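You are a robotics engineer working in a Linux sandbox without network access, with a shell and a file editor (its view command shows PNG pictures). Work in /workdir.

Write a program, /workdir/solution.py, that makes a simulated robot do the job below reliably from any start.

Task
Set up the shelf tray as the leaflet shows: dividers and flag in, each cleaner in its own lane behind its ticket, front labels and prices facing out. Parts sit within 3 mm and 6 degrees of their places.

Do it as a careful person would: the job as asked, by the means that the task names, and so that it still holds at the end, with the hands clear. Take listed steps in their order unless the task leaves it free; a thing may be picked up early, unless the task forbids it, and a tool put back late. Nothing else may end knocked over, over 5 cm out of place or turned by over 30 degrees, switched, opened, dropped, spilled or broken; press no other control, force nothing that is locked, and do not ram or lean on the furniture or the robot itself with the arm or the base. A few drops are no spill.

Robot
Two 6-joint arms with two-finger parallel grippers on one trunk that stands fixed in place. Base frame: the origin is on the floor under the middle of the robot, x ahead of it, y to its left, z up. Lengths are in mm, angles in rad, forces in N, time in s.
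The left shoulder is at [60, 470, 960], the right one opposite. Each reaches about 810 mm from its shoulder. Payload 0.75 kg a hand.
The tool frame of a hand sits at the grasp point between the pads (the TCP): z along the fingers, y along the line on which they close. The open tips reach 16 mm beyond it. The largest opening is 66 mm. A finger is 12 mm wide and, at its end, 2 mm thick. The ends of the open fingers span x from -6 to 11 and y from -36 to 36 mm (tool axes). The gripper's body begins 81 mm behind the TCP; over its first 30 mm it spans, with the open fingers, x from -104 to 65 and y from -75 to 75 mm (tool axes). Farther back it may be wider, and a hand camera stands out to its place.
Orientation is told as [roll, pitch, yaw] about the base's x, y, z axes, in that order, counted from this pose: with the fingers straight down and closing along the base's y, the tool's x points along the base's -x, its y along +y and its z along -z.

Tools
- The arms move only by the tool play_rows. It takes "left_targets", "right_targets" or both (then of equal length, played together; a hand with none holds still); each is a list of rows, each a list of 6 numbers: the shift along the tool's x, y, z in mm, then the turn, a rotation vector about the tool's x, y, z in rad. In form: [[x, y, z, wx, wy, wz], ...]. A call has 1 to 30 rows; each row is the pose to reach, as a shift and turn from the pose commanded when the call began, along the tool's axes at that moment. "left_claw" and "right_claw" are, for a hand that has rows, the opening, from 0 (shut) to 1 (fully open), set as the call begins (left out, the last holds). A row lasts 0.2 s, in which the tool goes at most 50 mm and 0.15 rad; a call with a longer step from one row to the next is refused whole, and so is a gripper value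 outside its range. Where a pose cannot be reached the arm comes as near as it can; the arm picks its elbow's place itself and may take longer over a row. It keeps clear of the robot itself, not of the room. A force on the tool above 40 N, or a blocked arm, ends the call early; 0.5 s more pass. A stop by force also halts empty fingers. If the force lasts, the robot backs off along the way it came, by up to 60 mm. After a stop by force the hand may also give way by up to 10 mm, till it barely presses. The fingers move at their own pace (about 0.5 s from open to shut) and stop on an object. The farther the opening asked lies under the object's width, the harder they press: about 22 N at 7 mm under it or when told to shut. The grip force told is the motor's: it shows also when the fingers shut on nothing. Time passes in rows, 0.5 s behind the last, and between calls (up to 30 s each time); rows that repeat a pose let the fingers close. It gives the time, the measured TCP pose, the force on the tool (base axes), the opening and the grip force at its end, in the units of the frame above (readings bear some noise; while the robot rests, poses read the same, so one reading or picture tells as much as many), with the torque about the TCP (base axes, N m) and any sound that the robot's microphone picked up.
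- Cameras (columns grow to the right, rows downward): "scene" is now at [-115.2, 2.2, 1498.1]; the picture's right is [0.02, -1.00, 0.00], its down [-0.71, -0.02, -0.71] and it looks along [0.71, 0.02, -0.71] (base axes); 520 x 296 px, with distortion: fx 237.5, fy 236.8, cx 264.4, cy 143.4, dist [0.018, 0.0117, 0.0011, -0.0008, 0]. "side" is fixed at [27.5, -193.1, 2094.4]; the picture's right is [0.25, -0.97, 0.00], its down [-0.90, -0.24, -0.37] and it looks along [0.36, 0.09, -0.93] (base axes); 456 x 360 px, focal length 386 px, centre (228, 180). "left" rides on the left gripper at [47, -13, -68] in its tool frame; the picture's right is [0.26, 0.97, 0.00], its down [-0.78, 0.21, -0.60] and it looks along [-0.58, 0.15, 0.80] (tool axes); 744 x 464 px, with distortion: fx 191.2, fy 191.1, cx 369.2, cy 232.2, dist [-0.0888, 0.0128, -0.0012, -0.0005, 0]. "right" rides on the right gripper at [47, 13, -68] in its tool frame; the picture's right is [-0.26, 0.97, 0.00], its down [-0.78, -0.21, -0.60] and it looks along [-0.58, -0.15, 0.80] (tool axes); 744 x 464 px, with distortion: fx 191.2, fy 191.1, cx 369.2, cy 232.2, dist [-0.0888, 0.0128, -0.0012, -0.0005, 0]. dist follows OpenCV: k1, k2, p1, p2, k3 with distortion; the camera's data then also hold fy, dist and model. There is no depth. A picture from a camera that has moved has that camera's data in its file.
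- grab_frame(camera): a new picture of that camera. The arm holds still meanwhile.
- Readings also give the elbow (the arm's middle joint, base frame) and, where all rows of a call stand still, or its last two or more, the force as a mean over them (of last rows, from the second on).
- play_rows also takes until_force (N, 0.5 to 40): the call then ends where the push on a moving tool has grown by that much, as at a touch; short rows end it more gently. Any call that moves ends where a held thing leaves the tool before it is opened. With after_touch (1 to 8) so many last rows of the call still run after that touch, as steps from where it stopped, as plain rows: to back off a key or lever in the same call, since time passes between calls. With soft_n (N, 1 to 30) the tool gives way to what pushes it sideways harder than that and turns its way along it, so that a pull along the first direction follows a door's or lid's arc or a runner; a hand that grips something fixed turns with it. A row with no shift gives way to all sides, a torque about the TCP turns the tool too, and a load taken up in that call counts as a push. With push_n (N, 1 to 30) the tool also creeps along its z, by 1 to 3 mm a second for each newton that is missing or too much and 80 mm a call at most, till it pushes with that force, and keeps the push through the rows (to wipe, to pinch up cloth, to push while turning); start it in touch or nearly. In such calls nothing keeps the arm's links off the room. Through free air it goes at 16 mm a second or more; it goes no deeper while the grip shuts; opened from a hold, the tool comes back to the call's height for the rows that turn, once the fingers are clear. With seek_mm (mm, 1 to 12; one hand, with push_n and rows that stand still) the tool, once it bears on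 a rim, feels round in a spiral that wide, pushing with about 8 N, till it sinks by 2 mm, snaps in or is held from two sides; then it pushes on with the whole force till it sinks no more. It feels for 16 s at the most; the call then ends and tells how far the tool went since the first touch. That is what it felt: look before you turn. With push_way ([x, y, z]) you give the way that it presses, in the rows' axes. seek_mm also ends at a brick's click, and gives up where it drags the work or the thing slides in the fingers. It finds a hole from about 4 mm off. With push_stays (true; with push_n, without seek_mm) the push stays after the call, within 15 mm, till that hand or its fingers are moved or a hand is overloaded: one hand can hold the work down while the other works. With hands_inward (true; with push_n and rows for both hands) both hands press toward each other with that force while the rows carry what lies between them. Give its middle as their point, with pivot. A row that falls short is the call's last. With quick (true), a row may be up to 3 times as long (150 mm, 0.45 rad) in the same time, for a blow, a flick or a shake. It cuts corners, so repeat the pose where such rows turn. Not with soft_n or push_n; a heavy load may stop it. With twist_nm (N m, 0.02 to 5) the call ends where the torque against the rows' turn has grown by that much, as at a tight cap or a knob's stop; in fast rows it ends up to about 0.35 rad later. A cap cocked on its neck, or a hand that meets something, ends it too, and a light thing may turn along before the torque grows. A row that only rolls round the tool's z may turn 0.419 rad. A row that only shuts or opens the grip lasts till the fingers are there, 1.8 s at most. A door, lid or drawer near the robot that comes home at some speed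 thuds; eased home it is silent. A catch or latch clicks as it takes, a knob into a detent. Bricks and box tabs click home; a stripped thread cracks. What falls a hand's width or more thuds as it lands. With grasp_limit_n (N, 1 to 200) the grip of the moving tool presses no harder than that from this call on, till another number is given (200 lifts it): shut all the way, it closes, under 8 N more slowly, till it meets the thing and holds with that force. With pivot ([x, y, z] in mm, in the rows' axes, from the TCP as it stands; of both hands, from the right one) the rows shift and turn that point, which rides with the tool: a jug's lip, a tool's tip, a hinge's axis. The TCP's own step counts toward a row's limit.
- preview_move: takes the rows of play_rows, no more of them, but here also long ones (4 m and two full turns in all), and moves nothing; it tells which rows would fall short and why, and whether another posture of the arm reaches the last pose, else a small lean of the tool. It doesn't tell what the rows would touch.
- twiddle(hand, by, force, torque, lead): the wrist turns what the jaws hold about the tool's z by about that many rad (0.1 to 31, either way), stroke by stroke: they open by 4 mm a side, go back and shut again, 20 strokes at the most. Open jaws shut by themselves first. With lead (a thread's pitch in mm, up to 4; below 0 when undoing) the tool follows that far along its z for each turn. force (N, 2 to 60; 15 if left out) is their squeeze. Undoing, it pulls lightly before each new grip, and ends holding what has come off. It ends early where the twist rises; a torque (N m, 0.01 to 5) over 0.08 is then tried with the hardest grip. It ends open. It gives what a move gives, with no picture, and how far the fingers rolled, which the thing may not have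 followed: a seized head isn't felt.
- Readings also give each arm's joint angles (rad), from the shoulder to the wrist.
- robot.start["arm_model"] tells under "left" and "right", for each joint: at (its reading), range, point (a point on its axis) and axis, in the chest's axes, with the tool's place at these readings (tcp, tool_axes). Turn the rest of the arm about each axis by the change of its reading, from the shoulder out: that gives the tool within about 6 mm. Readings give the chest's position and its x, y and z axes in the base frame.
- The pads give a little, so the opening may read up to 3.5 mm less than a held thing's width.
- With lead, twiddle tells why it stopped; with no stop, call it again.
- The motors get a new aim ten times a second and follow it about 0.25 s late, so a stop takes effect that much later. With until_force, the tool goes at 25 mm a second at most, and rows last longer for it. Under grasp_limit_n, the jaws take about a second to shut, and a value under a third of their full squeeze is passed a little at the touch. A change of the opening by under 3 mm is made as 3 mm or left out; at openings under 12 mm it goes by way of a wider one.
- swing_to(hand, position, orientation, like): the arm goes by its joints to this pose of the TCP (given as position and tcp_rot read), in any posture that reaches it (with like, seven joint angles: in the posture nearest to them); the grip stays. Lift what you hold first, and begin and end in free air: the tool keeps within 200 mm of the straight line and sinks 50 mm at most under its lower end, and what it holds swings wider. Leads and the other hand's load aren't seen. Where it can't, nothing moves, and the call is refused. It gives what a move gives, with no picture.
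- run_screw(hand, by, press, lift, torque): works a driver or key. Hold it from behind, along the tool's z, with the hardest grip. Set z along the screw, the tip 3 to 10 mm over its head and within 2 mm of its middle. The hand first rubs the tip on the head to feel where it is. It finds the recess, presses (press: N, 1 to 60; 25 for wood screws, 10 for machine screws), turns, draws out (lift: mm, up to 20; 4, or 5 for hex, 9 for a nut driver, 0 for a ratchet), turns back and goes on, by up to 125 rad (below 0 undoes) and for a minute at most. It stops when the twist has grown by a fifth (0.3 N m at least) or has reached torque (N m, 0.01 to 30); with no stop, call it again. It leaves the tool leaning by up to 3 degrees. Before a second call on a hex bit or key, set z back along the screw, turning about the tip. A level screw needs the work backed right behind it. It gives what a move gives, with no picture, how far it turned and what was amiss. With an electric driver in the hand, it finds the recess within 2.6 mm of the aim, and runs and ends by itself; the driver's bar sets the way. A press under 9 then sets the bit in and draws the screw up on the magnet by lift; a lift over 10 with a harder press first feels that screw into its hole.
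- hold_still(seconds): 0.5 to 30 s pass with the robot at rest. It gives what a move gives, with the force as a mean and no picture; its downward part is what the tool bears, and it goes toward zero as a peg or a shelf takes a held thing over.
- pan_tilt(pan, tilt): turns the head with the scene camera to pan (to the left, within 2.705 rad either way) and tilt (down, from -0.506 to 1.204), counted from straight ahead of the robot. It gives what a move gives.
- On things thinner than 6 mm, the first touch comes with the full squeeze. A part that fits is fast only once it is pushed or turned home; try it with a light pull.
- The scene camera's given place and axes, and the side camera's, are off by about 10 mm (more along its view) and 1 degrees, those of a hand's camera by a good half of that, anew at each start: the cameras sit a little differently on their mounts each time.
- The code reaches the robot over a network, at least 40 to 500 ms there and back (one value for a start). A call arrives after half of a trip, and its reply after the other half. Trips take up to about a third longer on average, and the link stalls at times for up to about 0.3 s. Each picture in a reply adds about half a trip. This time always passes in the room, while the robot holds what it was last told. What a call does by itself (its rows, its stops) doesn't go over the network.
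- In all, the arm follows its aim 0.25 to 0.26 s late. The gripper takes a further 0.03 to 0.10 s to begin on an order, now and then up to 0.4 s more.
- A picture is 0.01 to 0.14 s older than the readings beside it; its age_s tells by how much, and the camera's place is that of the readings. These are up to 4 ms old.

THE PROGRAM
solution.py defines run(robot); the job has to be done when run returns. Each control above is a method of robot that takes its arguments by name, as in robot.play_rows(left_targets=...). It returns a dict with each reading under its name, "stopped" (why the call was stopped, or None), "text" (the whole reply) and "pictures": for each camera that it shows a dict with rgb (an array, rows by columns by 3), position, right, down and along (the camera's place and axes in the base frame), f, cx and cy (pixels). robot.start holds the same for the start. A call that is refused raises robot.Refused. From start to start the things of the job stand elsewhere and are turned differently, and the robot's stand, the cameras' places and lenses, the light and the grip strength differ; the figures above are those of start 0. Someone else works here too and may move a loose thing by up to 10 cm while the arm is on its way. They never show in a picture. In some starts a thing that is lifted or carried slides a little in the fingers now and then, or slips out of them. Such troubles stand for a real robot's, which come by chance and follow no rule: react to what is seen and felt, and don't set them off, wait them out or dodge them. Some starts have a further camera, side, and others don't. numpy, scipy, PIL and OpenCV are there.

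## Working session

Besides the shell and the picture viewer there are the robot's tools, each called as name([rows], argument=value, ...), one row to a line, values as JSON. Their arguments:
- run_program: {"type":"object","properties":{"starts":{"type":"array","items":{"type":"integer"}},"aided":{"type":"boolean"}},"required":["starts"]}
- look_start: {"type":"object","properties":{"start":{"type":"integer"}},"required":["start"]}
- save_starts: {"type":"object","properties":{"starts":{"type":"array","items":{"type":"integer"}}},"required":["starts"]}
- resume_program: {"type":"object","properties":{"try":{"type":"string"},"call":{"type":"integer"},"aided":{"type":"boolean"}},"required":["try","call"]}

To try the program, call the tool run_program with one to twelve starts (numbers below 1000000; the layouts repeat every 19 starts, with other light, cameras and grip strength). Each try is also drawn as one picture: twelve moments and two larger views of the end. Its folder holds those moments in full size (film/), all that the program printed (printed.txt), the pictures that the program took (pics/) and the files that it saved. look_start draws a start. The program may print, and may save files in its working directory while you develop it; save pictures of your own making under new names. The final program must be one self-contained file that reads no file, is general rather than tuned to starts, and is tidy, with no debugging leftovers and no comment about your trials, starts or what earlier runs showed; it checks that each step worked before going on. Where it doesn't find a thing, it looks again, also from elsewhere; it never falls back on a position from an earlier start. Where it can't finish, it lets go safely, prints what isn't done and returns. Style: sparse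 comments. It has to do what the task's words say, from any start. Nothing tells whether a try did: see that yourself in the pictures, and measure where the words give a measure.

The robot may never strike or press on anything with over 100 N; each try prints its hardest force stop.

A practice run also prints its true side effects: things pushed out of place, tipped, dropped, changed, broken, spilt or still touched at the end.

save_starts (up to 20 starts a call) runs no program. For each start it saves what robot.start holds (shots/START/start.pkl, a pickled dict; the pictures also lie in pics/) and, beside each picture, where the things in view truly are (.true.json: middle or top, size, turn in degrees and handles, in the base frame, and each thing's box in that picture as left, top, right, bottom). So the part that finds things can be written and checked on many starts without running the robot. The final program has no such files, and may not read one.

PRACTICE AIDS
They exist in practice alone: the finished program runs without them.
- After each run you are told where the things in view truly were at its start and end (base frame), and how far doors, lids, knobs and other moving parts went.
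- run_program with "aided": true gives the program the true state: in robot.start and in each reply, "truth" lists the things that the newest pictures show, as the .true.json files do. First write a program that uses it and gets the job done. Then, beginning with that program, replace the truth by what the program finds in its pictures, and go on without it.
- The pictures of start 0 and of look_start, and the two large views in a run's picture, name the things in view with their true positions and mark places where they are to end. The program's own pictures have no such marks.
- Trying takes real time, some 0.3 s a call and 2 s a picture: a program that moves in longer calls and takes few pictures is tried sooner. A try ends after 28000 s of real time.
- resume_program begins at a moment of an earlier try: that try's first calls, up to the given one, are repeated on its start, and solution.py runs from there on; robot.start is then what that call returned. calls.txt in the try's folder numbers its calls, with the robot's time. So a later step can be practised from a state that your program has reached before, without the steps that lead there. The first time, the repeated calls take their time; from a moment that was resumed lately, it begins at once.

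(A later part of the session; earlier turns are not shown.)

run_program(starts=[29,30,32,33,34,35,36,37,42,44,46,47], aided=true)

```text
start 29: the program ran to its end; ended at 1365 s after 738 calls; force stops 0; side effects: none; picture: runs/013_start29/film.png
truly, at the start (base frame, mm): shelf tray middle [361.0, 21.0, 904.0], turned -98.0 degrees; lane divider middle [339.0, 350.0, 916.0], turned -88.0 degrees; lane divider middle [341.0, 310.0, 916.0], turned -88.0 degrees; lane divider middle [342.0, 270.0, 916.0], turned -88.0 degrees; teal price ticket middle [326.0, 407.0, 909.0], turned -88.0 degrees; yellow price ticket middle [279.0, 476.0, 909.0], turned -88.0 degrees; purple price ticket middle [282.0, 405.0, 909.0], turned -88.0 degrees; green price ticket middle [323.0, 477.0, 909.0], turned -88.0 degrees; offer flag middle [384.0, 470.0, 1001.0], turned -88.0 degrees; small bathroom cleaner bottle middle [347.0, -219.0, 969.0], turned -86.0 degrees; small floor cleaner jug middle [343.0, -313.0, 973.0], turned -97.0 degrees; small bleach bottle middle [340.0, -404.0, 956.0], turned -22.0 degrees; small toilet cleaner bottle middle [338.0, -480.0, 959.0], turned -116.0 degrees; small toilet cleaner bottle middle [433.0, -226.0, 959.0], turned 80.0 degrees; small bleach bottle middle [429.0, -311.0, 956.0], turned -132.0 degrees; small bathroom cleaner bottle middle [427.0, -382.0, 969.0], turned -12.0 degrees
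truly, at the end (base frame, mm): shelf tray middle [361.0, 21.0, 904.0], turned -98.0 degrees; lane divider middle [372.0, 100.0, 920.0], turned -98.0 degrees; lane divider middle [362.0, 28.0, 921.0], turned -98.0 degrees; lane divider middle [348.0, -73.0, 920.0], turned -98.0 degrees; teal price ticket middle [298.0, 152.0, 913.0], turned -98.0 degrees; yellow price ticket middle [287.0, 75.0, 913.0], turned -98.0 degrees; purple price ticket middle [275.0, -10.0, 913.0], turned -98.0 degrees; green price ticket middle [264.0, -95.0, 913.0], turned -98.0 degrees; offer flag middle [442.0, 10.0, 1005.0], turned -98.0 degrees; small bathroom cleaner bottle middle [385.0, 63.0, 978.0], turned -97.0 degrees; small floor cleaner jug middle [379.0, -26.0, 981.0], turned -98.0 degrees; small bleach bottle middle [372.0, -111.0, 964.0], turned -96.0 degrees; small toilet cleaner bottle middle [399.0, 140.0, 967.0], turned -97.0 degrees; small toilet cleaner bottle middle [357.0, -239.0, 959.0], turned -152.0 degrees; small bleach bottle middle [430.0, -311.0, 956.0], turned -132.0 degrees; small bathroom cleaner bottle middle [427.0, -382.0, 969.0], turned -12.0 degrees
Not done: toilet cleaner, bathroom cleaner, floor cleaner, bleach (it slipped out of the hand).

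start 30: the program ran to its end; ended at 455 s after 173 calls; force stops 1, the hardest at 48 N; side effects: none; picture: runs/013_start30/film.png
truly, at the start (base frame, mm): shelf tray middle [396.0, -4.0, 904.0], turned -92.0 degrees; lane divider middle [385.0, 300.0, 916.0], turned -90.0 degrees; lane divider middle [385.0, 260.0, 916.0], turned -90.0 degrees; lane divider middle [385.0, 220.0, 916.0], turned -90.0 degrees; teal price ticket middle [375.0, 357.0, 909.0], turned -90.0 degrees; yellow price ticket middle [330.0, 428.0, 909.0], turned -90.0 degrees; purple price ticket middle [330.0, 357.0, 909.0], turned -90.0 degrees; green price ticket middle [375.0, 428.0, 909.0], turned -90.0 degrees; offer flag middle [435.0, 418.0, 1001.0], turned -90.0 degrees; small bathroom cleaner bottle middle [368.0, -295.0, 969.0], turned -88.0 degrees; small floor cleaner jug middle [361.0, -389.0, 973.0], turned -99.0 degrees; small bleach bottle middle [354.0, -480.0, 956.0], turned -24.0 degrees; small toilet cleaner bottle middle [350.0, -555.0, 959.0], turned -118.0 degrees; small toilet cleaner bottle middle [453.0, -305.0, 959.0], turned 78.0 degrees; small bleach bottle middle [447.0, -390.0, 956.0], turned -134.0 degrees; small bathroom cleaner bottle middle [442.0, -461.0, 969.0], turned -14.0 degrees
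truly, at the end (base frame, mm): shelf tray middle [380.0, 56.0, 904.0], turned -95.0 degrees; lane divider middle [382.0, 360.0, 916.0], turned -90.0 degrees; lane divider middle [483.0, -31.0, 934.0], turned -74.0 degrees; lane divider middle [382.0, 280.0, 916.0], turned -90.0 degrees; teal price ticket middle [372.0, 418.0, 909.0], turned -90.0 degrees; yellow price ticket middle [327.0, 488.0, 909.0], turned -90.0 degrees; purple price ticket middle [327.0, 417.0, 909.0], turned -90.0 degrees; green price ticket middle [372.0, 489.0, 909.0], turned -90.0 degrees; offer flag middle [432.0, 478.0, 1001.0], turned -90.0 degrees; small bathroom cleaner bottle middle [368.0, -295.0, 969.0], turned -88.0 degrees; small floor cleaner jug middle [361.0, -389.0, 973.0], turned -99.0 degrees; small bleach bottle middle [354.0, -480.0, 956.0], turned -24.0 degrees; small toilet cleaner bottle middle [350.0, -555.0, 959.0], turned -118.0 degrees; small toilet cleaner bottle middle [453.0, -305.0, 959.0], turned 78.0 degrees; small bleach bottle middle [447.0, -390.0, 956.0], turned -134.0 degrees; small bathroom cleaner bottle middle [442.0, -461.0, 969.0], turned -14.0 degrees
Not done: divider, divider, divider, teal ticket, yellow ticket, purple ticket, green ticket, flag, toilet cleaner, toilet cleaner, bathroom cleaner, bathroom cleaner, floor cleaner, floor cleaner, bleach, bleach (the tray is not to be seen).

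start 32: the program ran to its end; ended at 2234 s after 1160 calls; force stops 0; side effects: none; picture: runs/013_start32/film.png
truly, at the start (base frame, mm): shelf tray middle [453.0, 59.0, 904.0], turned -87.0 degrees; lane divider middle [426.0, 399.0, 916.0], turned -91.0 degrees; lane divider middle [425.0, 359.0, 916.0], turned -91.0 degrees; lane divider middle [425.0, 319.0, 916.0], turned -91.0 degrees; teal price ticket middle [417.0, 456.0, 909.0], turned -91.0 degrees; yellow price ticket middle [374.0, 528.0, 909.0], turned -91.0 degrees; purple price ticket middle [372.0, 457.0, 909.0], turned -91.0 degrees; green price ticket middle [419.0, 527.0, 909.0], turned -91.0 degrees; offer flag middle [479.0, 516.0, 1001.0], turned -91.0 degrees; small bathroom cleaner bottle middle [428.0, -196.0, 969.0], turned -91.0 degrees; small floor cleaner jug middle [416.0, -289.0, 973.0], turned -102.0 degrees; small bleach bottle middle [405.0, -379.0, 956.0], turned -27.0 degrees; small toilet cleaner bottle middle [397.0, -455.0, 959.0], turned -121.0 degrees; small toilet cleaner bottle middle [513.0, -210.0, 959.0], turned 75.0 degrees; small bleach bottle middle [502.0, -295.0, 956.0], turned -137.0 degrees; small bathroom cleaner bottle middle [494.0, -365.0, 969.0], turned -17.0 degrees
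truly, at the end (base frame, mm): shelf tray middle [453.0, 59.0, 904.0], turned -87.0 degrees; lane divider middle [449.0, 139.0, 920.0], turned -87.0 degrees; lane divider middle [452.0, 66.0, 921.0], turned -87.0 degrees; lane divider middle [458.0, -36.0, 921.0], turned -87.0 degrees; teal price ticket middle [367.0, 177.0, 913.0], turned -87.0 degrees; yellow price ticket middle [370.0, 98.0, 913.0], turned -87.0 degrees; purple price ticket middle [375.0, 12.0, 913.0], turned -87.0 degrees; green price ticket middle [379.0, -73.0, 913.0], turned -87.0 degrees; offer flag middle [535.0, 63.0, 1005.0], turned -88.0 degrees; small bathroom cleaner bottle middle [471.0, 104.0, 978.0], turned -87.0 degrees; small floor cleaner jug middle [478.0, 16.0, 981.0], turned -87.0 degrees; small bleach bottle middle [489.0, -69.0, 964.0], turned -87.0 degrees; small toilet cleaner bottle middle [468.0, 182.0, 967.0], turned -87.0 degrees; small toilet cleaner bottle middle [412.0, 180.0, 967.0], turned -89.0 degrees; small bleach bottle middle [503.0, -295.0, 956.0], turned -137.0 degrees; small bathroom cleaner bottle middle [415.0, 102.0, 978.0], turned -87.0 degrees
Not done: floor cleaner, bleach (it slipped out of the hand).

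start 33: the program ran to its end; ended at 2030 s after 981 calls; force stops 0; side effects: none; picture: runs/013_start33/film.png
truly, at the start (base frame, mm): shelf tray middle [438.0, -6.0, 904.0], turned -86.0 degrees; lane divider middle [427.0, 299.0, 916.0], turned -96.0 degrees; lane divider middle [423.0, 259.0, 916.0], turned -96.0 degrees; lane divider middle [419.0, 219.0, 916.0], turned -96.0 degrees; teal price ticket middle [422.0, 356.0, 909.0], turned -96.0 degrees; yellow price ticket middle [385.0, 431.0, 909.0], turned -96.0 degrees; purple price ticket middle [378.0, 361.0, 909.0], turned -96.0 degrees; green price ticket middle [429.0, 427.0, 909.0], turned -96.0 degrees; offer flag middle [488.0, 411.0, 1001.0], turned -96.0 degrees; small bathroom cleaner bottle middle [438.0, -256.0, 969.0], turned -80.0 degrees; small floor cleaner jug middle [444.0, -350.0, 973.0], turned -91.0 degrees; small bleach bottle middle [450.0, -441.0, 956.0], turned -16.0 degrees; small toilet cleaner bottle middle [456.0, -516.0, 959.0], turned -110.0 degrees; small toilet cleaner bottle middle [524.0, -255.0, 959.0], turned 86.0 degrees; small bleach bottle middle [530.0, -340.0, 956.0], turned -126.0 degrees; small bathroom cleaner bottle middle [534.0, -410.0, 969.0], turned -6.0 degrees
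truly, at the end (base frame, mm): shelf tray middle [438.0, -6.0, 904.0], turned -86.0 degrees; lane divider middle [433.0, 74.0, 920.0], turned -86.0 degrees; lane divider middle [437.0, 1.0, 921.0], turned -86.0 degrees; lane divider middle [445.0, -101.0, 921.0], turned -87.0 degrees; teal price ticket middle [350.0, 110.0, 913.0], turned -86.0 degrees; yellow price ticket middle [355.0, 32.0, 913.0], turned -86.0 degrees; purple price ticket middle [361.0, -55.0, 913.0], turned -86.0 degrees; green price ticket middle [366.0, -140.0, 913.0], turned -87.0 degrees; offer flag middle [520.0, -1.0, 1005.0], turned -87.0 degrees; small bathroom cleaner bottle middle [454.0, 39.0, 978.0], turned -86.0 degrees; small floor cleaner jug middle [465.0, -49.0, 981.0], turned -86.0 degrees; small bleach bottle middle [476.0, -133.0, 964.0], turned -86.0 degrees; small toilet cleaner bottle middle [450.0, 117.0, 967.0], turned -84.0 degrees; small toilet cleaner bottle middle [395.0, 113.0, 967.0], turned -87.0 degrees; small bleach bottle middle [416.0, -138.0, 964.0], turned -86.0 degrees; small bathroom cleaner bottle middle [399.0, 35.0, 978.0], turned -89.0 degrees
The tray is set up.

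start 34: the program ran to its end; ended at 2702 s after 1373 calls; force stops 0; side effects: ln toilet1 is still touched; picture: runs/013_start34/film.png
truly, at the start (base frame, mm): shelf tray middle [472.0, 49.0, 904.0], turned -92.0 degrees; lane divider middle [442.0, 360.0, 916.0], turned -91.0 degrees; lane divider middle [441.0, 320.0, 916.0], turned -91.0 degrees; lane divider middle [440.0, 280.0, 916.0], turned -91.0 degrees; teal price ticket middle [433.0, 418.0, 909.0], turned -91.0 degrees; yellow price ticket middle [390.0, 490.0, 909.0], turned -91.0 degrees; purple price ticket middle [388.0, 419.0, 909.0], turned -91.0 degrees; green price ticket middle [435.0, 489.0, 909.0], turned -91.0 degrees; offer flag middle [495.0, 477.0, 1001.0], turned -91.0 degrees; small bathroom cleaner bottle middle [417.0, -196.0, 969.0], turned -84.0 degrees; small floor cleaner jug middle [417.0, -290.0, 973.0], turned -95.0 degrees; small bleach bottle middle [417.0, -381.0, 956.0], turned -20.0 degrees; small toilet cleaner bottle middle [418.0, -457.0, 959.0], turned -114.0 degrees; small toilet cleaner bottle middle [503.0, -199.0, 959.0], turned 82.0 degrees; small bleach bottle middle [503.0, -284.0, 956.0], turned -130.0 degrees; small bathroom cleaner bottle middle [503.0, -355.0, 969.0], turned -10.0 degrees
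truly, at the end (base frame, mm): shelf tray middle [472.0, 49.0, 904.0], turned -92.0 degrees; lane divider middle [476.0, 128.0, 920.0], turned -92.0 degrees; lane divider middle [473.0, 56.0, 921.0], turned -93.0 degrees; lane divider middle [469.0, -46.0, 921.0], turned -92.0 degrees; teal price ticket middle [397.0, 174.0, 913.0], turned -92.0 degrees; yellow price ticket middle [394.0, 95.0, 913.0], turned -92.0 degrees; purple price ticket middle [390.0, 9.0, 913.0], turned -92.0 degrees; green price ticket middle [386.0, -76.0, 913.0], turned -92.0 degrees; offer flag middle [554.0, 46.0, 1005.0], turned -92.0 degrees; small bathroom cleaner bottle middle [494.0, 92.0, 978.0], turned -93.0 degrees; small floor cleaner jug middle [494.0, 4.0, 981.0], turned -91.0 degrees; small bleach bottle middle [498.0, -83.0, 964.0], turned -93.0 degrees; small toilet cleaner bottle middle [496.0, 169.0, 967.0], turned -93.0 degrees; small toilet cleaner bottle middle [443.0, 173.0, 975.0], turned -92.0 degrees; small bleach bottle middle [503.0, -284.0, 956.0], turned -130.0 degrees; small bathroom cleaner bottle middle [503.0, -355.0, 969.0], turned -10.0 degrees
 speed, touching) and fine.all()
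                                ~~~~~~~~~~~^^^^^^^^^^^^^^^^^^^^^^^^^^
  File "solution.py", line 939, in follow
    whole = whole and self.send(np.transpose([np.interp(at, run, a) for a in np.transpose(aims)]), **options)
                      ~~~~~~~~~^^^^^^^^^^^^^^^^^^^^^^^^^^^^^^^^^^^^^^^^^^^^^^^^^^^^^^^^^^^^^^^^^^^^^^^^^^^^^^
  File "solution.py", line 904, in send
    reply = self.robot.play_rows(**options)
  File "solution.py", line 1836, in call
    if _S.t > 2700: raise RuntimeError('cap')
                    ^^^^^^^^^^^^^^^^^^^^^^^^^
RuntimeError: cap

start 35: the program ran to its end; ended at 1149 s after 648 calls; force stops 0; side effects: none; picture: runs/013_start35/film.png
truly, at the start (base frame, mm): shelf tray middle [413.0, 40.0, 904.0], turned -89.0 degrees; lane divider middle [388.0, 363.0, 916.0], turned -85.0 degrees; lane divider middle [392.0, 323.0, 916.0], turned -85.0 degrees; lane divider middle [395.0, 283.0, 916.0], turned -85.0 degrees; teal price ticket middle [374.0, 418.0, 909.0], turned -85.0 degrees; yellow price ticket middle [323.0, 485.0, 909.0], turned -85.0 degrees; purple price ticket middle [329.0, 415.0, 909.0], turned -85.0 degrees; green price ticket middle [368.0, 489.0, 909.0], turned -85.0 degrees; offer flag middle [428.0, 484.0, 1001.0], turned -85.0 degrees; small bathroom cleaner bottle middle [368.0, -229.0, 969.0], turned -88.0 degrees; small floor cleaner jug middle [361.0, -323.0, 973.0], turned -99.0 degrees; small bleach bottle middle [355.0, -414.0, 956.0], turned -24.0 degrees; small toilet cleaner bottle middle [350.0, -489.0, 959.0], turned -118.0 degrees; small toilet cleaner bottle middle [454.0, -239.0, 959.0], turned 78.0 degrees; small bleach bottle middle [448.0, -324.0, 956.0], turned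 -134.0 degrees; small bathroom cleaner bottle middle [443.0, -395.0, 969.0], turned -14.0 degrees
truly, at the end (base frame, mm): shelf tray middle [413.0, 40.0, 904.0], turned -89.0 degrees; lane divider middle [412.0, 120.0, 920.0], turned -89.0 degrees; lane divider middle [413.0, 47.0, 921.0], turned -89.0 degrees; lane divider middle [415.0, -54.0, 921.0], turned -89.0 degrees; teal price ticket middle [330.0, 159.0, 913.0], turned -89.0 degrees; yellow price ticket middle [332.0, 81.0, 913.0], turned -89.0 degrees; purple price ticket middle [333.0, -5.0, 913.0], turned -89.0 degrees; green price ticket middle [335.0, -90.0, 913.0], turned -89.0 degrees; offer flag middle [495.0, 41.0, 1005.0], turned -89.0 degrees; small bathroom cleaner bottle middle [427.0, 86.0, 978.0], turned -90.0 degrees; small floor cleaner jug middle [362.0, -323.0, 973.0], turned -99.0 degrees; small bleach bottle middle [355.0, -414.0, 956.0], turned -24.0 degrees; small toilet cleaner bottle middle [431.0, 163.0, 967.0], turned -88.0 degrees; small toilet cleaner bottle middle [454.0, -239.0, 959.0], turned 78.0 degrees; small bleach bottle middle [448.0, -324.0, 956.0], turned -134.0 degrees; small bathroom cleaner bottle middle [443.0, -395.0, 969.0], turned -14.0 degrees
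Not done: toilet cleaner, bathroom cleaner, bathroom cleaner, floor cleaner, floor cleaner, bleach, bleach (it slipped out of the hand).

start 36: the program ran to its end; ended at 1047 s after 525 calls; force stops 0; side effects: none; picture: runs/013_start36/film.png
truly, at the start (base frame, mm): shelf tray middle [381.0, 39.0, 904.0], turned -89.0 degrees; lane divider middle [379.0, 355.0, 916.0], turned -91.0 degrees; lane divider middle [378.0, 315.0, 916.0], turned -91.0 degrees; lane divider middle [377.0, 275.0, 916.0], turned -91.0 degrees; teal price ticket middle [371.0, 412.0, 909.0], turned -91.0 degrees; yellow price ticket middle [327.0, 484.0, 909.0], turned -91.0 degrees; purple price ticket middle [326.0, 413.0, 909.0], turned -91.0 degrees; green price ticket middle [372.0, 483.0, 909.0], turned -91.0 degrees; offer flag middle [432.0, 471.0, 1001.0], turned -91.0 degrees; small bathroom cleaner bottle middle [394.0, -212.0, 969.0], turned -92.0 degrees; small floor cleaner jug middle [381.0, -305.0, 973.0], turned -103.0 degrees; small bleach bottle middle [368.0, -395.0, 956.0], turned -28.0 degrees; small toilet cleaner bottle middle [359.0, -471.0, 959.0], turned -122.0 degrees; small toilet cleaner bottle middle [478.0, -228.0, 959.0], turned 74.0 degrees; small bleach bottle middle [467.0, -312.0, 956.0], turned -138.0 degrees; small bathroom cleaner bottle middle [457.0, -382.0, 969.0], turned -18.0 degrees
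truly, at the end (base frame, mm): shelf tray middle [381.0, 39.0, 904.0], turned -89.0 degrees; lane divider middle [380.0, 118.0, 921.0], turned -89.0 degrees; lane divider middle [381.0, 46.0, 921.0], turned -89.0 degrees; lane divider middle [383.0, -56.0, 921.0], turned -89.0 degrees; teal price ticket middle [298.0, 158.0, 913.0], turned -89.0 degrees; yellow price ticket middle [300.0, 80.0, 913.0], turned -89.0 degrees; purple price ticket middle [302.0, -7.0, 913.0], turned -89.0 degrees; green price ticket middle [303.0, -92.0, 913.0], turned -89.0 degrees; offer flag middle [463.0, 40.0, 1005.0], turned -89.0 degrees; small bathroom cleaner bottle middle [400.0, 82.0, 978.0], turned -88.0 degrees; small floor cleaner jug middle [406.0, -5.0, 981.0], turned -88.0 degrees; small bleach bottle middle [374.0, -394.0, 956.0], turned -28.0 degrees; small toilet cleaner bottle middle [400.0, 162.0, 967.0], turned -88.0 degrees; small toilet cleaner bottle middle [478.0, -228.0, 959.0], turned 74.0 degrees; small bleach bottle middle [467.0, -312.0, 956.0], turned -138.0 degrees; small bathroom cleaner bottle middle [457.0, -382.0, 969.0], turned -18.0 degrees
Not done: toilet cleaner, bathroom cleaner, floor cleaner, bleach, bleach (it slipped out of the hand).

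start 37: the program ran to its end; ended at 133 s after 43 calls; force stops 0; side effects: none; picture: runs/013_start37/film.png
truly, at the start (base frame, mm): shelf tray middle [510.0, 98.0, 904.0], turned -91.0 degrees; lane divider middle [485.0, 400.0, 916.0], turned -90.0 degrees; lane divider middle [485.0, 360.0, 916.0], turned -90.0 degrees; lane divider middle [485.0, 320.0, 916.0], turned -90.0 degrees; teal price ticket middle [475.0, 457.0, 909.0], turned -90.0 degrees; yellow price ticket middle [430.0, 528.0, 909.0], turned -90.0 degrees; purple price ticket middle [430.0, 457.0, 909.0], turned -90.0 degrees; green price ticket middle [475.0, 528.0, 909.0], turned -90.0 degrees; offer flag middle [535.0, 518.0, 1001.0], turned -90.0 degrees; small bathroom cleaner bottle middle [449.0, -210.0, 969.0], turned -78.0 degrees; small floor cleaner jug middle [459.0, -304.0, 973.0], turned -89.0 degrees; small bleach bottle middle [469.0, -394.0, 956.0], turned -14.0 degrees; small toilet cleaner bottle middle [478.0, -470.0, 959.0], turned -108.0 degrees; small toilet cleaner bottle middle [535.0, -205.0, 959.0], turned 88.0 degrees; small bleach bottle middle [544.0, -290.0, 956.0], turned -124.0 degrees; small bathroom cleaner bottle middle [552.0, -360.0, 969.0], turned -4.0 degrees
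truly, at the end (base frame, mm): shelf tray middle [510.0, 98.0, 904.0], turned -91.0 degrees; lane divider middle [485.0, 400.0, 916.0], turned -90.0 degrees; lane divider middle [485.0, 360.0, 916.0], turned -90.0 degrees; lane divider middle [485.0, 294.0, 917.0], turned -90.0 degrees; teal price ticket middle [475.0, 457.0, 909.0], turned -90.0 degrees; yellow price ticket middle [430.0, 528.0, 909.0], turned -90.0 degrees; purple price ticket middle [430.0, 457.0, 909.0], turned -90.0 degrees; green price ticket middle [475.0, 528.0, 909.0], turned -90.0 degrees; offer flag middle [535.0, 518.0, 1001.0], turned -90.0 degrees; small bathroom cleaner bottle middle [449.0, -210.0, 969.0], turned -78.0 degrees; small floor cleaner jug middle [459.0, -304.0, 973.0], turned -89.0 degrees; small bleach bottle middle [469.0, -394.0, 956.0], turned -14.0 degrees; small toilet cleaner bottle middle [478.0, -470.0, 959.0], turned -108.0 degrees; small toilet cleaner bottle middle [535.0, -205.0, 959.0], turned 88.0 degrees; small bleach bottle middle [544.0, -290.0, 956.0], turned -124.0 degrees; small bathroom cleaner bottle middle [552.0, -360.0, 969.0], turned -4.0 degrees
Not done: divider, divider, divider, teal ticket, yellow ticket, purple ticket, green ticket, flag, toilet cleaner, toilet cleaner, bathroom cleaner, bathroom cleaner, floor cleaner, floor cleaner, bleach, bleach (it slipped out of the hand).

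start 42: the program ran to its end; ended at 1971 s after 1037 calls; force stops 0; side effects: none; picture: runs/013_start42/film.png
truly, at the start (base frame, mm): shelf tray middle [506.0, 40.0, 904.0], turned -83.0 degrees; lane divider middle [485.0, 353.0, 916.0], turned -94.0 degrees; lane divider middle [482.0, 313.0, 916.0], turned -94.0 degrees; lane divider middle [479.0, 273.0, 916.0], turned -94.0 degrees; teal price ticket middle [479.0, 410.0, 909.0], turned -94.0 degrees; yellow price ticket middle [440.0, 484.0, 909.0], turned -94.0 degrees; purple price ticket middle [434.0, 414.0, 909.0], turned -94.0 degrees; green price ticket middle [484.0, 481.0, 909.0], turned -94.0 degrees; offer flag middle [544.0, 467.0, 1001.0], turned -94.0 degrees; small bathroom cleaner bottle middle [493.0, -208.0, 969.0], turned -91.0 degrees; small floor cleaner jug middle [481.0, -301.0, 973.0], turned -102.0 degrees; small bleach bottle middle [470.0, -392.0, 956.0], turned -27.0 degrees; small toilet cleaner bottle middle [462.0, -467.0, 959.0], turned -121.0 degrees; small toilet cleaner bottle middle [577.0, -222.0, 959.0], turned 75.0 degrees; small bleach bottle middle [567.0, -307.0, 956.0], turned -137.0 degrees; small bathroom cleaner bottle middle [559.0, -377.0, 969.0], turned -17.0 degrees
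truly, at the end (base frame, mm): shelf tray middle [506.0, 40.0, 904.0], turned -83.0 degrees; lane divider middle [496.0, 119.0, 921.0], turned -83.0 degrees; lane divider middle [505.0, 47.0, 921.0], turned -83.0 degrees; lane divider middle [518.0, -54.0, 921.0], turned -83.0 degrees; teal price ticket middle [411.0, 152.0, 913.0], turned -83.0 degrees; yellow price ticket middle [421.0, 73.0, 913.0], turned -83.0 degrees; purple price ticket middle [431.0, -12.0, 913.0], turned -83.0 degrees; green price ticket middle [442.0, -97.0, 913.0], turned -83.0 degrees; offer flag middle [587.0, 50.0, 1005.0], turned -84.0 degrees; small bathroom cleaner bottle middle [520.0, 85.0, 978.0], turned -83.0 degrees; small floor cleaner jug middle [536.0, -2.0, 981.0], turned -82.0 degrees; small bleach bottle middle [552.0, -85.0, 964.0], turned -82.0 degrees; small toilet cleaner bottle middle [510.0, 163.0, 967.0], turned -84.0 degrees; small toilet cleaner bottle middle [455.0, 158.0, 967.0], turned -83.0 degrees; small bleach bottle middle [567.0, -307.0, 956.0], turned -137.0 degrees; small bathroom cleaner bottle middle [558.0, -378.0, 970.0], turned -17.0 degrees
Not done: bathroom cleaner, floor cleaner, bleach (it does not go into its place).

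start 44: the program ran to its end; ended at 1505 s after 793 calls; force stops 0; side effects: none; picture: runs/013_start44/film.png
truly, at the start (base frame, mm): shelf tray middle [407.0, 86.0, 904.0], turned -99.0 degrees; lane divider middle [371.0, 403.0, 916.0], turned -88.0 degrees; lane divider middle [373.0, 364.0, 916.0], turned -88.0 degrees; lane divider middle [374.0, 324.0, 916.0], turned -88.0 degrees; teal price ticket middle [359.0, 460.0, 909.0], turned -88.0 degrees; yellow price ticket middle [312.0, 529.0, 909.0], turned -88.0 degrees; purple price ticket middle [314.0, 458.0, 909.0], turned -88.0 degrees; green price ticket middle [357.0, 531.0, 909.0], turned -88.0 degrees; offer flag middle [417.0, 523.0, 1001.0], turned -88.0 degrees; small bathroom cleaner bottle middle [364.0, -161.0, 969.0], turned -83.0 degrees; small floor cleaner jug middle [366.0, -255.0, 973.0], turned -94.0 degrees; small bleach bottle middle [369.0, -346.0, 956.0], turned -19.0 degrees; small toilet cleaner bottle middle [371.0, -422.0, 959.0], turned -113.0 degrees; small toilet cleaner bottle middle [450.0, -163.0, 959.0], turned 83.0 degrees; small bleach bottle middle [452.0, -248.0, 956.0], turned -129.0 degrees; small bathroom cleaner bottle middle [454.0, -319.0, 969.0], turned -9.0 degrees
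truly, at the end (base frame, mm): shelf tray middle [407.0, 86.0, 904.0], turned -99.0 degrees; lane divider middle [420.0, 164.0, 921.0], turned -99.0 degrees; lane divider middle [408.0, 93.0, 921.0], turned -99.0 degrees; lane divider middle [391.0, -8.0, 920.0], turned -99.0 degrees; teal price ticket middle [347.0, 219.0, 913.0], turned -99.0 degrees; yellow price ticket middle [334.0, 141.0, 913.0], turned -99.0 degrees; purple price ticket middle [320.0, 56.0, 913.0], turned -99.0 degrees; green price ticket middle [307.0, -28.0, 913.0], turned -99.0 degrees; offer flag middle [487.0, 73.0, 1005.0], turned -100.0 degrees; small bathroom cleaner bottle middle [431.0, 125.0, 978.0], turned -101.0 degrees; small floor cleaner jug middle [423.0, 38.0, 981.0], turned -97.0 degrees; small bleach bottle middle [415.0, -47.0, 964.0], turned -100.0 degrees; small toilet cleaner bottle middle [443.0, 202.0, 967.0], turned -100.0 degrees; small toilet cleaner bottle middle [392.0, 212.0, 967.0], turned -99.0 degrees; small bleach bottle middle [452.0, -248.0, 956.0], turned -129.0 degrees; small bathroom cleaner bottle middle [378.0, 134.0, 978.0], turned -100.0 degrees
Not done: floor cleaner, bleach (it slipped out of the hand).

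start 46: the program ran to its end; ended at 170 s after 73 calls; force stops 0; side effects: none; picture: runs/013_start46/film.png
truly, at the start (base frame, mm): shelf tray middle [390.0, 103.0, 904.0], turned -89.0 degrees; lane divider middle [373.0, 411.0, 916.0], turned -92.0 degrees; lane divider middle [371.0, 371.0, 916.0], turned -92.0 degrees; lane divider middle [370.0, 331.0, 916.0], turned -92.0 degrees; teal price ticket middle [365.0, 469.0, 909.0], turned -92.0 degrees; yellow price ticket middle [322.0, 541.0, 909.0], turned -92.0 degrees; purple price ticket middle [320.0, 470.0, 909.0], turned -92.0 degrees; green price ticket middle [367.0, 540.0, 909.0], turned -92.0 degrees; offer flag middle [427.0, 528.0, 1001.0], turned -92.0 degrees; small bathroom cleaner bottle middle [356.0, -169.0, 969.0], turned -79.0 degrees; small floor cleaner jug middle [363.0, -263.0, 973.0], turned -90.0 degrees; small bleach bottle middle [371.0, -353.0, 956.0], turned -15.0 degrees; small toilet cleaner bottle middle [378.0, -429.0, 959.0], turned -109.0 degrees; small toilet cleaner bottle middle [442.0, -166.0, 959.0], turned 87.0 degrees; small bleach bottle middle [449.0, -251.0, 956.0], turned -125.0 degrees; small bathroom cleaner bottle middle [455.0, -321.0, 969.0], turned -5.0 degrees
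truly, at the end (base frame, mm): shelf tray middle [390.0, 103.0, 904.0], turned -89.0 degrees; lane divider middle [373.0, 411.0, 916.0], turned -92.0 degrees; lane divider middle [371.0, 371.0, 916.0], turned -92.0 degrees; lane divider middle [391.0, 9.0, 921.0], turned -89.0 degrees; teal price ticket middle [365.0, 469.0, 909.0], turned -92.0 degrees; yellow price ticket middle [322.0, 541.0, 909.0], turned -92.0 degrees; purple price ticket middle [320.0, 470.0, 909.0], turned -92.0 degrees; green price ticket middle [367.0, 540.0, 909.0], turned -92.0 degrees; offer flag middle [427.0, 528.0, 1001.0], turned -92.0 degrees; small bathroom cleaner bottle middle [356.0, -169.0, 969.0], turned -79.0 degrees; small floor cleaner jug middle [363.0, -263.0, 973.0], turned -90.0 degrees; small bleach bottle middle [371.0, -353.0, 956.0], turned -15.0 degrees; small toilet cleaner bottle middle [378.0, -429.0, 959.0], turned -109.0 degrees; small toilet cleaner bottle middle [442.0, -166.0, 959.0], turned 87.0 degrees; small bleach bottle middle [449.0, -251.0, 956.0], turned -125.0 degrees; small bathroom cleaner bottle middle [455.0, -321.0, 969.0], turned -5.0 degrees
Not done: divider, divider, divider, teal ticket, yellow ticket, purple ticket, green ticket, flag, toilet cleaner, toilet cleaner, bathroom cleaner, bathroom cleaner, floor cleaner, floor cleaner, bleach, bleach (it slipped out of the hand).

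start 47: the program ran to its end; ended at 2706 s after 1227 calls; force stops 0; side effects: ln floor1 is still touched; picture: runs/013_start47/film.png
truly, at the start (base frame, mm): shelf tray middle [415.0, 52.0, 904.0], turned -97.0 degrees; lane divider middle [373.0, 404.0, 916.0], turned -89.0 degrees; lane divider middle [373.0, 364.0, 916.0], turned -89.0 degrees; lane divider middle [374.0, 324.0, 916.0], turned -89.0 degrees; teal price ticket middle [362.0, 461.0, 909.0], turned -89.0 degrees; yellow price ticket middle [316.0, 532.0, 909.0], turned -89.0 degrees; purple price ticket middle [317.0, 461.0, 909.0], turned -89.0 degrees; green price ticket middle [361.0, 532.0, 909.0], turned -89.0 degrees; offer flag middle [421.0, 523.0, 1001.0], turned -89.0 degrees; small bathroom cleaner bottle middle [364.0, -206.0, 969.0], turned -89.0 degrees; small floor cleaner jug middle [356.0, -300.0, 973.0], turned -100.0 degrees; small bleach bottle middle [348.0, -390.0, 956.0], turned -25.0 degrees; small toilet cleaner bottle middle [342.0, -466.0, 959.0], turned -119.0 degrees; small toilet cleaner bottle middle [449.0, -217.0, 959.0], turned 77.0 degrees; small bleach bottle middle [442.0, -302.0, 956.0], turned -135.0 degrees; small bathroom cleaner bottle middle [436.0, -373.0, 969.0], turned -15.0 degrees
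truly, at the end (base frame, mm): shelf tray middle [416.0, 52.0, 904.0], turned -97.0 degrees; lane divider middle [425.0, 131.0, 920.0], turned -97.0 degrees; lane divider middle [416.0, 59.0, 921.0], turned -97.0 degrees; lane divider middle [404.0, -43.0, 920.0], turned -97.0 degrees; teal price ticket middle [350.0, 181.0, 913.0], turned -97.0 degrees; yellow price ticket middle [341.0, 104.0, 913.0], turned -97.0 degrees; purple price ticket middle [330.0, 18.0, 913.0], turned -97.0 degrees; green price ticket middle [320.0, -67.0, 913.0], turned -97.0 degrees; offer flag middle [497.0, 42.0, 1005.0], turned -98.0 degrees; small bathroom cleaner bottle middle [439.0, 92.0, 978.0], turned -97.0 degrees; small floor cleaner jug middle [432.0, 4.0, 981.0], turned -98.0 degrees; small bleach bottle middle [429.0, -81.0, 964.0], turned -96.0 degrees; small toilet cleaner bottle middle [449.0, 169.0, 967.0], turned -98.0 degrees; small toilet cleaner bottle middle [394.0, 177.0, 967.0], turned -98.0 degrees; small bleach bottle middle [442.0, -302.0, 956.0], turned -135.0 degrees; small bathroom cleaner bottle middle [384.0, 99.0, 978.0], turned -97.0 degrees
 speed, touching) and fine.all()
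                                ~~~~~~~~~~~^^^^^^^^^^^^^^^^^^^^^^^^^^
  File "solution.py", line 939, in follow
    whole = whole and self.send(np.transpose([np.interp(at, run, a) for a in np.transpose(aims)]), **options)
                      ~~~~~~~~~^^^^^^^^^^^^^^^^^^^^^^^^^^^^^^^^^^^^^^^^^^^^^^^^^^^^^^^^^^^^^^^^^^^^^^^^^^^^^^
  File "solution.py", line 904, in send
    reply = self.robot.play_rows(**options)
  File "solution.py", line 1836, in call
    if _S.t > 2700: raise RuntimeError('cap')
                    ^^^^^^^^^^^^^^^^^^^^^^^^^
RuntimeError: cap
```

```bash
cd /workdir; python3 dev/score.py 013 | cut -c1-220; for s in 29 32 35 36 37 44 46; do echo "== $s"; grep -v "END cpu\|TRUTH" runs/013_start$s/trace.txt | tail -13 | sed -E 's/ +/ /g; s/\[ /[/g; s/\. / /g; s/\.\]/]/g' | cut -c1-170; done
```

```text
013_start29 [738 p243 1365s] END cpu 166 {'hops': 18, 'lowerF': 1, 'fitF': 7, 'short': 1, 'jump': 11, 'odd': 1, 'over': 1}
    bathB(-3,2,0;1)!! toilB(11,-379,-8;-54)!! bleaB(84,-190,-8;-34)!! bathB(101,-433,-9;86)!!
013_start30 [173 p52 455s] END cpu 42 {'hops': 1, 'lowerF': 3, 'inspF': 4, 'fitF': 21, 'short': 10, 'jump': 19, 'odd': 10, 'over': 2}
    divi(-25,224,-5;5)!! divi(110,17,13;21)!! divi(-18,144,-5;5)!! teal(41,239,-4;5)!! yell(-10,383,-4;5)!! purp(-4,399,-4;5)!! gree(35,560,-4;5)!! flagB(-67,425,-4;5)!! bathB(-2,-394,-9;7)!! flooB(-4,-401,-8;-4)!! bleaB
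013_start32 [1160 p354 2234s] END cpu 259 {'hops': 24, 'lowerF': 3, 'find': 1, 'fitF': 2, 'short': 1, 'jump': 26, 'odd': 1, 'over': 1}
    bleaB(1,-227,-8;-50)!!
013_start33 [981 p313 2030s] END cpu 285 {'hops': 22, 'lowerF': 1, 'find': 2, 'noview': 1, 'fitF': 3, 'jump': 14, 'over': 1}
    
013_start34 [1373 p380 2702s] END cpu 314 {'hops': 25, 'pickF': 1, 'lowerF': 5, 'find': 1, 'fitF': 2, 'jump': 32, 'over': 1}
    toilF(1,2,8;0)!! bleaB(12,-203,-8;-38)!! bathB(25,-446,-9;82)!!
013_start35 [648 p207 1149s] END cpu 120 {'hops': 15, 'lowerF': 2, 'fitF': 3, 'short': 1, 'jump': 11, 'odd': 1, 'over': 1}
    bathB(-6,3,0;-1)!! flooF(-24,-318,-8;-10)!! bleaF(-36,-324,-8;65)!! toilB(15,-401,-8;167)!! bleaB(-2,-236,-8;-45)!! bathB(2,-479,-9;75)!!
013_start36 [525 p185 1046s] END cpu 106 {'hops': 15, 'fitF': 3, 'short': 1, 'jump': 5, 'odd': 1, 'over': 1}
    bleaF(15,-304,-8;61)!! toilB(71,-390,-8;163)!! bleaB(49,-223,-8;-49)!! bathB(48,-465,-9;71)!!
013_start37 [43 p13 133s] END cpu 17 {'hops': 1, 'fitF': 3, 'jump': 1, 'odd': 1, 'over': 1}
    divi(-30,222,-5;1)!! divi(-30,182,-5;1)!! divi(-28,116,-4;1)!! teal(39,237,-4;1)!! yell(-7,385,-4;1)!! purp(-6,401,-4;1)!! gree(38,558,-4;1)!! flagB(-64,420,-4;1)!! bathF(-21,-352,-9;13)!! flooF(-11,-359,-8;2)!! blea
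013_start42 [1037 p339 1970s] END cpu 259 {'hops': 24, 'lowerF': 1, 'find': 1, 'nogo': 9, 'fitF': 3, 'short': 8, 'jump': 5, 'over': 1}
    toilF(-2,2,0;0)!! bleaB(-12,-223,-8;-54)!! bathB(-20,-464,-8;66)!!
013_start44 [793 p265 1505s] END cpu 193 {'hops': 20, 'lowerF': 1, 'inspF': 1, 'find': 2, 'noview': 1, 'fitF': 6, 'short': 1, 'jump': 10, 'odd': 1, 'over': 1}
    bathB(-3,-1,0;-2)!! toilB(-4,-1,0;-1)!! bleaB(66,-194,-8;-30)!!
013_start46 [73 p23 170s] END cpu 20 {'hops': 2, 'fitF': 1, 'short': 1, 'odd': 1, 'over': 1}
    divi(-12,229,-5;-3)!! divi(-14,189,-5;-3)!! teal(62,245,-4;-3)!! yell(20,396,-4;-3)!! purp(17,412,-4;-3)!! gree(65,566,-4;-3)!! flagB(-38,424,-4;-3)!! bathF(-4,-315,-9;10)!! flooF(-0,-322,-8;-1)!! bleaF(3,-327,-8;74)
013_start47 [1227 p385 2706s] END cpu 301 {'hops': 27, 'pickF': 1, 'lowerF': 3, 'inspF': 1, 'find': 1, 'fitF': 5, 'jump': 23, 'over': 1}
    bathB(-3,-1,0;0)!! flooB(-2,-2,0;-1)!! toilB(-3,-1,0;-1)!! toilF(-3,0,0;-1)!! bleaB(38,-219,-8;-38)!! bathF(-3,-0,0;0)!!
== 29
[727 p242 1340s] glide r [359 -234.1 1032.2] miss [0.7 0.9 0.9] [0.2 0.3 0.1] F [0.5 0 2.9] 
[728 p242 1342s] glide r [359 -234.1 1021.7] miss [-0 0.3 0.6] [0.3 0.2 0.4] F [-1.1 -0.9 2.4] 
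[729 p243 1342s] fit carton R242=0.79 [0 0.6 0 0 0 0.1] 
[729 p243 1342s] fit toilet cleaner R242=0.7 [0.1 -0.1 -0 -0 -0 -0 ] lead 45
[730 p243 1344s] glide r [359 -234.1 1017.8] miss [0 0.8 -0.6] [0 -0.2 0.2] F [0.6 -0.2 0.8] 
[731 p243 1346s] glide r [359 -234.1 1017.8] miss [0 -0.2 0.1] [-0.2 -0.1 -0.1] F [1.9 6 -1.1] 
[732 p243 1347s] grip right 0 -> 23.1
[733 p243 1349s] glide r [359 -234.3 1025.9] miss [-0.4 0.4 -0.3] [-0.1 -0.5 0.3] F [1.7 1.3 -7.1] T
[734 p243 1351s] !! {'stopped': 'stopped in row 6 (right hand): the held thing left the tool; the commanded pose is now the measured one'}
[735 p243 1352s] glide r SHORT [359 -234.3 1065.9] miss [0 0.7 -3.3] [0.2 -0.2 0.5] F [0.6 0.8 3.3] T
[735 p243 1352s] pick True gap 0.0
[736 p243 1356s] go left [225 520 1210] az10 t25u ok [-1.2 -1.5 -0.5 -0.1 0 0.5] bow 1
[738 p243 1365s] go right [225 -520 1210] az-10 t25u ok [0.2 0.6 -1.3 0.1 -0.3 -0.2] bow 1
== 32
[1150 p353 2212s] glide r [470.3 -457.4 1077.5] miss [0 -0.2 -0.6] [0.1 -0.2 -0.1] F [-0.5 -0.3 3.3] 
[1151 p353 2213s] glide r [470.3 -457.4 1066.9] miss [1.5 -0.5 -0.1] [-0.1 0.1 -0 ] F [0.2 -1 5.1] 
[1152 p354 2213s] fit carton R353=0.69 [-0.2 0.2 0.5 0.1 0 -0.1] 
[1152 p354 2213s] fit floor cleaner R353=0.72 [-0.2 -0.1 0.1 0 0 0.4] lead 45
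[1153 p354 2216s] glide r [470.1 -457.5 1063.1] miss [1.1 -0.2 0.5] [0.1 -0 -0.2] F [6.3 -0.7 1.7] 
[1154 p354 2217s] glide r [470.1 -457.5 1063.1] miss [0.8 -0.3 0.1] [0 0 0.1] F [8.1 -0.9 1 ] 
[1155 p354 2219s] grip right 0 -> 22.4
[1156 p354 2221s] glide r [470.1 -457.2 1072.5] miss [-0.6 -0.6 -4.4] [-0.2 0.5 0.3] F [1.8 0.4 -9.2] T
[1157 p354 2223s] !! {'stopped': 'stopped in row 9 (right hand): the held thing left the tool; the commanded pose is now the measured one'}
[1158 p354 2224s] glide r SHORT [470.1 -457.2 1112.5] miss [0.5 -0.4 2.1] [0.2 0.1 -0.4] F [-0.2 -0.6 2.1] T
[1158 p354 2224s] pick True gap 0.0
[1159 p354 2230s] go left [225 520 1210] az10 t25u ok [-1.4 -2.7 1.8 0.4 0.1 0.2] bow 1
[1160 p354 2234s] go right [225 -520 1210] az-10 t25u ok [0.2 -0.9 0.5 0.1 0 0.4] bow 1
== 35
[637 p206 1123s] glide l [430.7 82.1 1095.2] miss [0.3 0.5 -0.9] [-0.1 0.2 0.3] F [7.1 -10 3.3] 
[638 p206 1125s] glide l [430.8 82.2 1073.6] miss [-1.2 -0.5 -0.5] [0.1 0 0.1] F [6.7 -10.7 2.3] 
[639 p206 1126s] glide l [430.8 82.2 1063.1] miss [-0.9 0.6 1.5] [-0.1 0 -0.2] F [4.7 -9 3 ] 
[640 p207 1126s] fit tray L206=0.77 [0.1 0.2 -0.1 0.1 -0.1 -0.1] 
[640 p207 1126s] fit bathroom cleaner L206=0.79 [-0 0 0 -0 -0 -0] lead 45
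[641 p207 1128s] glide l [430.7 82.2 1059.2] miss [-0.4 0.6 0.7] [-0.1 0.1 -0.1] F [0 -1 2.8] 
[642 p207 1130s] grip left 0 -> 25.4
[643 p207 1131s] glide l [430.5 82.3 1067.6] miss [-1.1 -0.4 -2.2] [-0.1 0.5 0.2] F [-5.3 7.4 -7 ] T
[644 p207 1134s] !! {'stopped': 'stopped in row 8 (left hand): the held thing left the tool; the commanded pose is now the measured one'}
[645 p207 1135s] glide l SHORT [430.5 82.3 1137.6] miss [-0.2 -1.9 -19.6] [0.1 0.4 0.4] F [-0.7 0.2 1.8] T
[645 p207 1135s] pick True gap 0.0
[646 p207 1141s] go left [225 520 1210] az10 t25u ok [0 -0.9 1.8 0.1 -0.1 0.3] bow 1
[648 p207 1149s] go right [225 -520 1210] az-10 t25u ok [-2.7 0.7 1.6 -0.4 0.4 -0.1] bow 1
== 36
[514 p184 1018s] glide r [362.6 -402.5 1071 ] miss [0 -0.8 0.5] [0.3 0 0.1] F [0.2 -2.1 1.6] 
[515 p184 1019s] glide r [362.6 -402.5 1049.4] miss [0.2 0.3 -0.4] [0.1 0 -0.1] F [0.1 0.6 1.8] 
[516 p184 1021s] glide r [362.6 -402.5 1038.9] miss [0.2 -0.1 0.7] [0.1 -0 -0.3] F [0.4 0.6 3.4] 
[517 p185 1021s] fit carton R184=0.7 [-0 0.2 0.1 0.1 -0 0 ] 
[517 p185 1021s] fit bleach R184=0.73 [0 0 -0.1 0 -0 -0 ] lead 15
[518 p185 1024s] glide r [362.6 -402.5 1035 ] miss [0.5 -0.1 0.4] [0.3 -0.1 0.1] F [0.4 -0.1 3.1] 
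[519 p185 1026s] grip right 0 -> 20.9
[520 p185 1028s] glide r [363.1 -402.2 1042.7] miss [0.4 -0.6 0.6] [0.2 0.3 0 ] F [2.1 0.9 -5.9] T
[521 p185 1030s] !! {'stopped': 'stopped in row 8 (right hand): the held thing left the tool; the commanded pose is now the measured one'}
[522 p185 1031s] glide r SHORT [363.1 -402.2 1082.7] miss [1 0.3 -1.8] [0.2 -0.1 -0.2] F [-0.2 0.1 1.8] T
[522 p185 1031s] pick True gap 0.0
[524 p185 1040s] go left [225 520 1210] az10 t25u ok [-1.1 1 0.2 0.2 0.1 -0.1] bow 1
[525 p185 1046s] go right [225 -520 1210] az-10 t25u ok [0.2 -0.6 -0.4 0.3 -0.2 -0 ] bow 1
== 37
[31 p11 97s] glide l [459.8 316.4 940.7] miss [0.1 0.5 -0 ] [0 -0.1 0.1] F [0.3 0.3 2.2] 
[32 p11 99s] grip left 0 -> 2.9
[33 p11 101s] glide l [459.9 316.6 948.7] miss [-0.6 -0 -1 ] [-0.1 0.1 0.1] F [1 -0.5 -5.3] T
[34 p11 104s] glide l [459.9 316.6 992.7] miss [0.1 1.7 -0.4] [-0.2 0.2 -0.1] F [0.7 0.1 -4.9] T
[34 p11 104s] pick True gap 4.2
[36 p13 104s] fit holder R11=0.47 L12=0.56 [-0.5 -0.2 -0.8 -0.1 0.1 -0 ] 
[36 p13 104s] fit divider R11=0.23 L12=0.06 JUMP R11=0.55 L12=0.03 [-5.3 -0.1 -28.2 0 10.4 -0.3] 
[36 p13 104s] inspect True vs place [-34.5 318.8 19.6 0.1 10.6 1.2] sd [2 1.8 2.3 1.7 2.1 1.7] gap 4.2 true-bel [-2.2 -24.4 -8.7 0.3] | tray true-bel [0.4 4.1 -0.2 0.6]
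[36 p13 104s] CHOOSE tray [0 -95] True
[37 p13 108s] !! {'stopped': 'stopped in row 1 (left hand): the held thing left the tool; the commanded pose is now the measured one'}
[40 p13 118s] go left [471 -0 1020] az-1 t46u ok [-5.6 3.7 -4.2 0.4 -0.2 -0.4] bow 1
[42 p13 127s] go left [225 520 1210] az10 t25u ok [-2.5 -0.3 1.1 0.1 0.1 -0.1] bow 1
[43 p13 133s] go right [225 -520 1210] az-10 t25u ok [1.4 -1.7 -2.7 -0.1 -0.1 -0.2] bow 1
== 44
[783 p264 1484s] glide r [457.9 -405.1 1098.5] miss [0.1 0.1 0.1] [-0.1 -0 0.1] F [0.7 -0.5 3.1] 
[784 p264 1486s] glide r [457.9 -405.1 1076.9] miss [0.1 0.5 0.6] [0.1 -0.1 0.1] F [0.9 -1.3 3.4] 
[785 p264 1487s] glide r [457.9 -405.1 1066.4] miss [0.4 0 0.2] [-0.2 -0.2 0 ] F [0.1 -0.7 4 ] 
[786 p265 1487s] fit carton R264=0.64 [0 -0.3 0.2 0 0 -0 ] 
[786 p265 1487s] fit floor cleaner R264=0.67 [-0.2 -0.3 0.1 -0 0 0 ] lead 45
[787 p265 1489s] glide r [457.9 -405.2 1062.5] miss [0.2 0.2 0.2] [-0 -0.2 0.2] F [1.1 -0.4 3 ] 
[788 p265 1490s] grip right 0 -> 22.4
[789 p265 1492s] glide r [458.9 -404.5 1071.8] miss [-0.2 0 -3.4] [-0.3 0.4 0.1] F [1.3 0.7 -9 ] T
[790 p265 1495s] !! {'stopped': 'stopped in row 7 (right hand): the held thing left the tool; the commanded pose is now the measured one'}
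[791 p265 1496s] glide r SHORT [458.9 -404.5 1111.8] miss [0.5 -1.1 0.4] [0.2 0.2 0 ] F [1 0.3 3.1] T
[791 p265 1496s] pick True gap 0.0
[792 p265 1500s] go left [225 520 1210] az10 t25u ok [2.5 -2 1.3 -0.2 -0.2 -0.2] bow 1
[793 p265 1505s] go right [225 -520 1210] az-10 t25u ok [-0.5 -1.5 0.5 0.4 0.1 0.3] bow 1
== 46
[62 p22 142s] glide l [395 7.3 949.7] miss [-0.1 -0.7 0.8] [0.1 0.1 0.1] F [-0.2 -1.7 2.2] 
[63 p23 142s] fit tray L22=0.83 [0.3 0.1 -0.6 0.1 -0 -0 ] 
[63 p23 142s] fit divider L22=0.9 [0 0.1 -0.2 0.1 -0 0 ] 
[64 p23 144s] glide l [395 7.4 945.7] miss [-0.1 0.7 -3.6] [-0.2 -0 0.3] F [2 -3.4 1.6] 
[65 p23 146s] glide l [395 7.4 945.7] miss [-0.4 -1 3.5] [0.6 -0.1 -0 ] F [4 -10.2 -0.7] 
[66 p23 148s] glide l [395 7.4 945.7] miss [0.6 -0.1 1 ] [0.2 -0.1 -0.1] F [-3 4.9 -0.4] 
[67 p23 150s] grip left 0 -> 2.9
[68 p23 152s] glide l [395.8 7.9 954.5] miss [-1 0.2 -1.6] [0.1 0.4 0.2] F [0.7 -1.8 -5.3] T
[69 p23 154s] !! {'stopped': 'stopped in row 8 (left hand): the held thing left the tool; the commanded pose is now the measured one'}
[70 p23 156s] glide l SHORT [395.8 7.9 998.5] miss [-1.2 0.1 -5.1] [-0.4 0.3 0 ] F [0.4 0.3 1.9] T
[70 p23 156s] pick True gap 0.0
[72 p23 164s] go left [225 520 1210] az10 t25u ok [0.3 0.4 -1.1 0.3 0.2 0.2] bow 1
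[73 p23 170s] go right [225 -520 1210] az-10 t25u ok [-4.4 -0.7 1.2 0.1 -0.2 -0.6] bow 1
```

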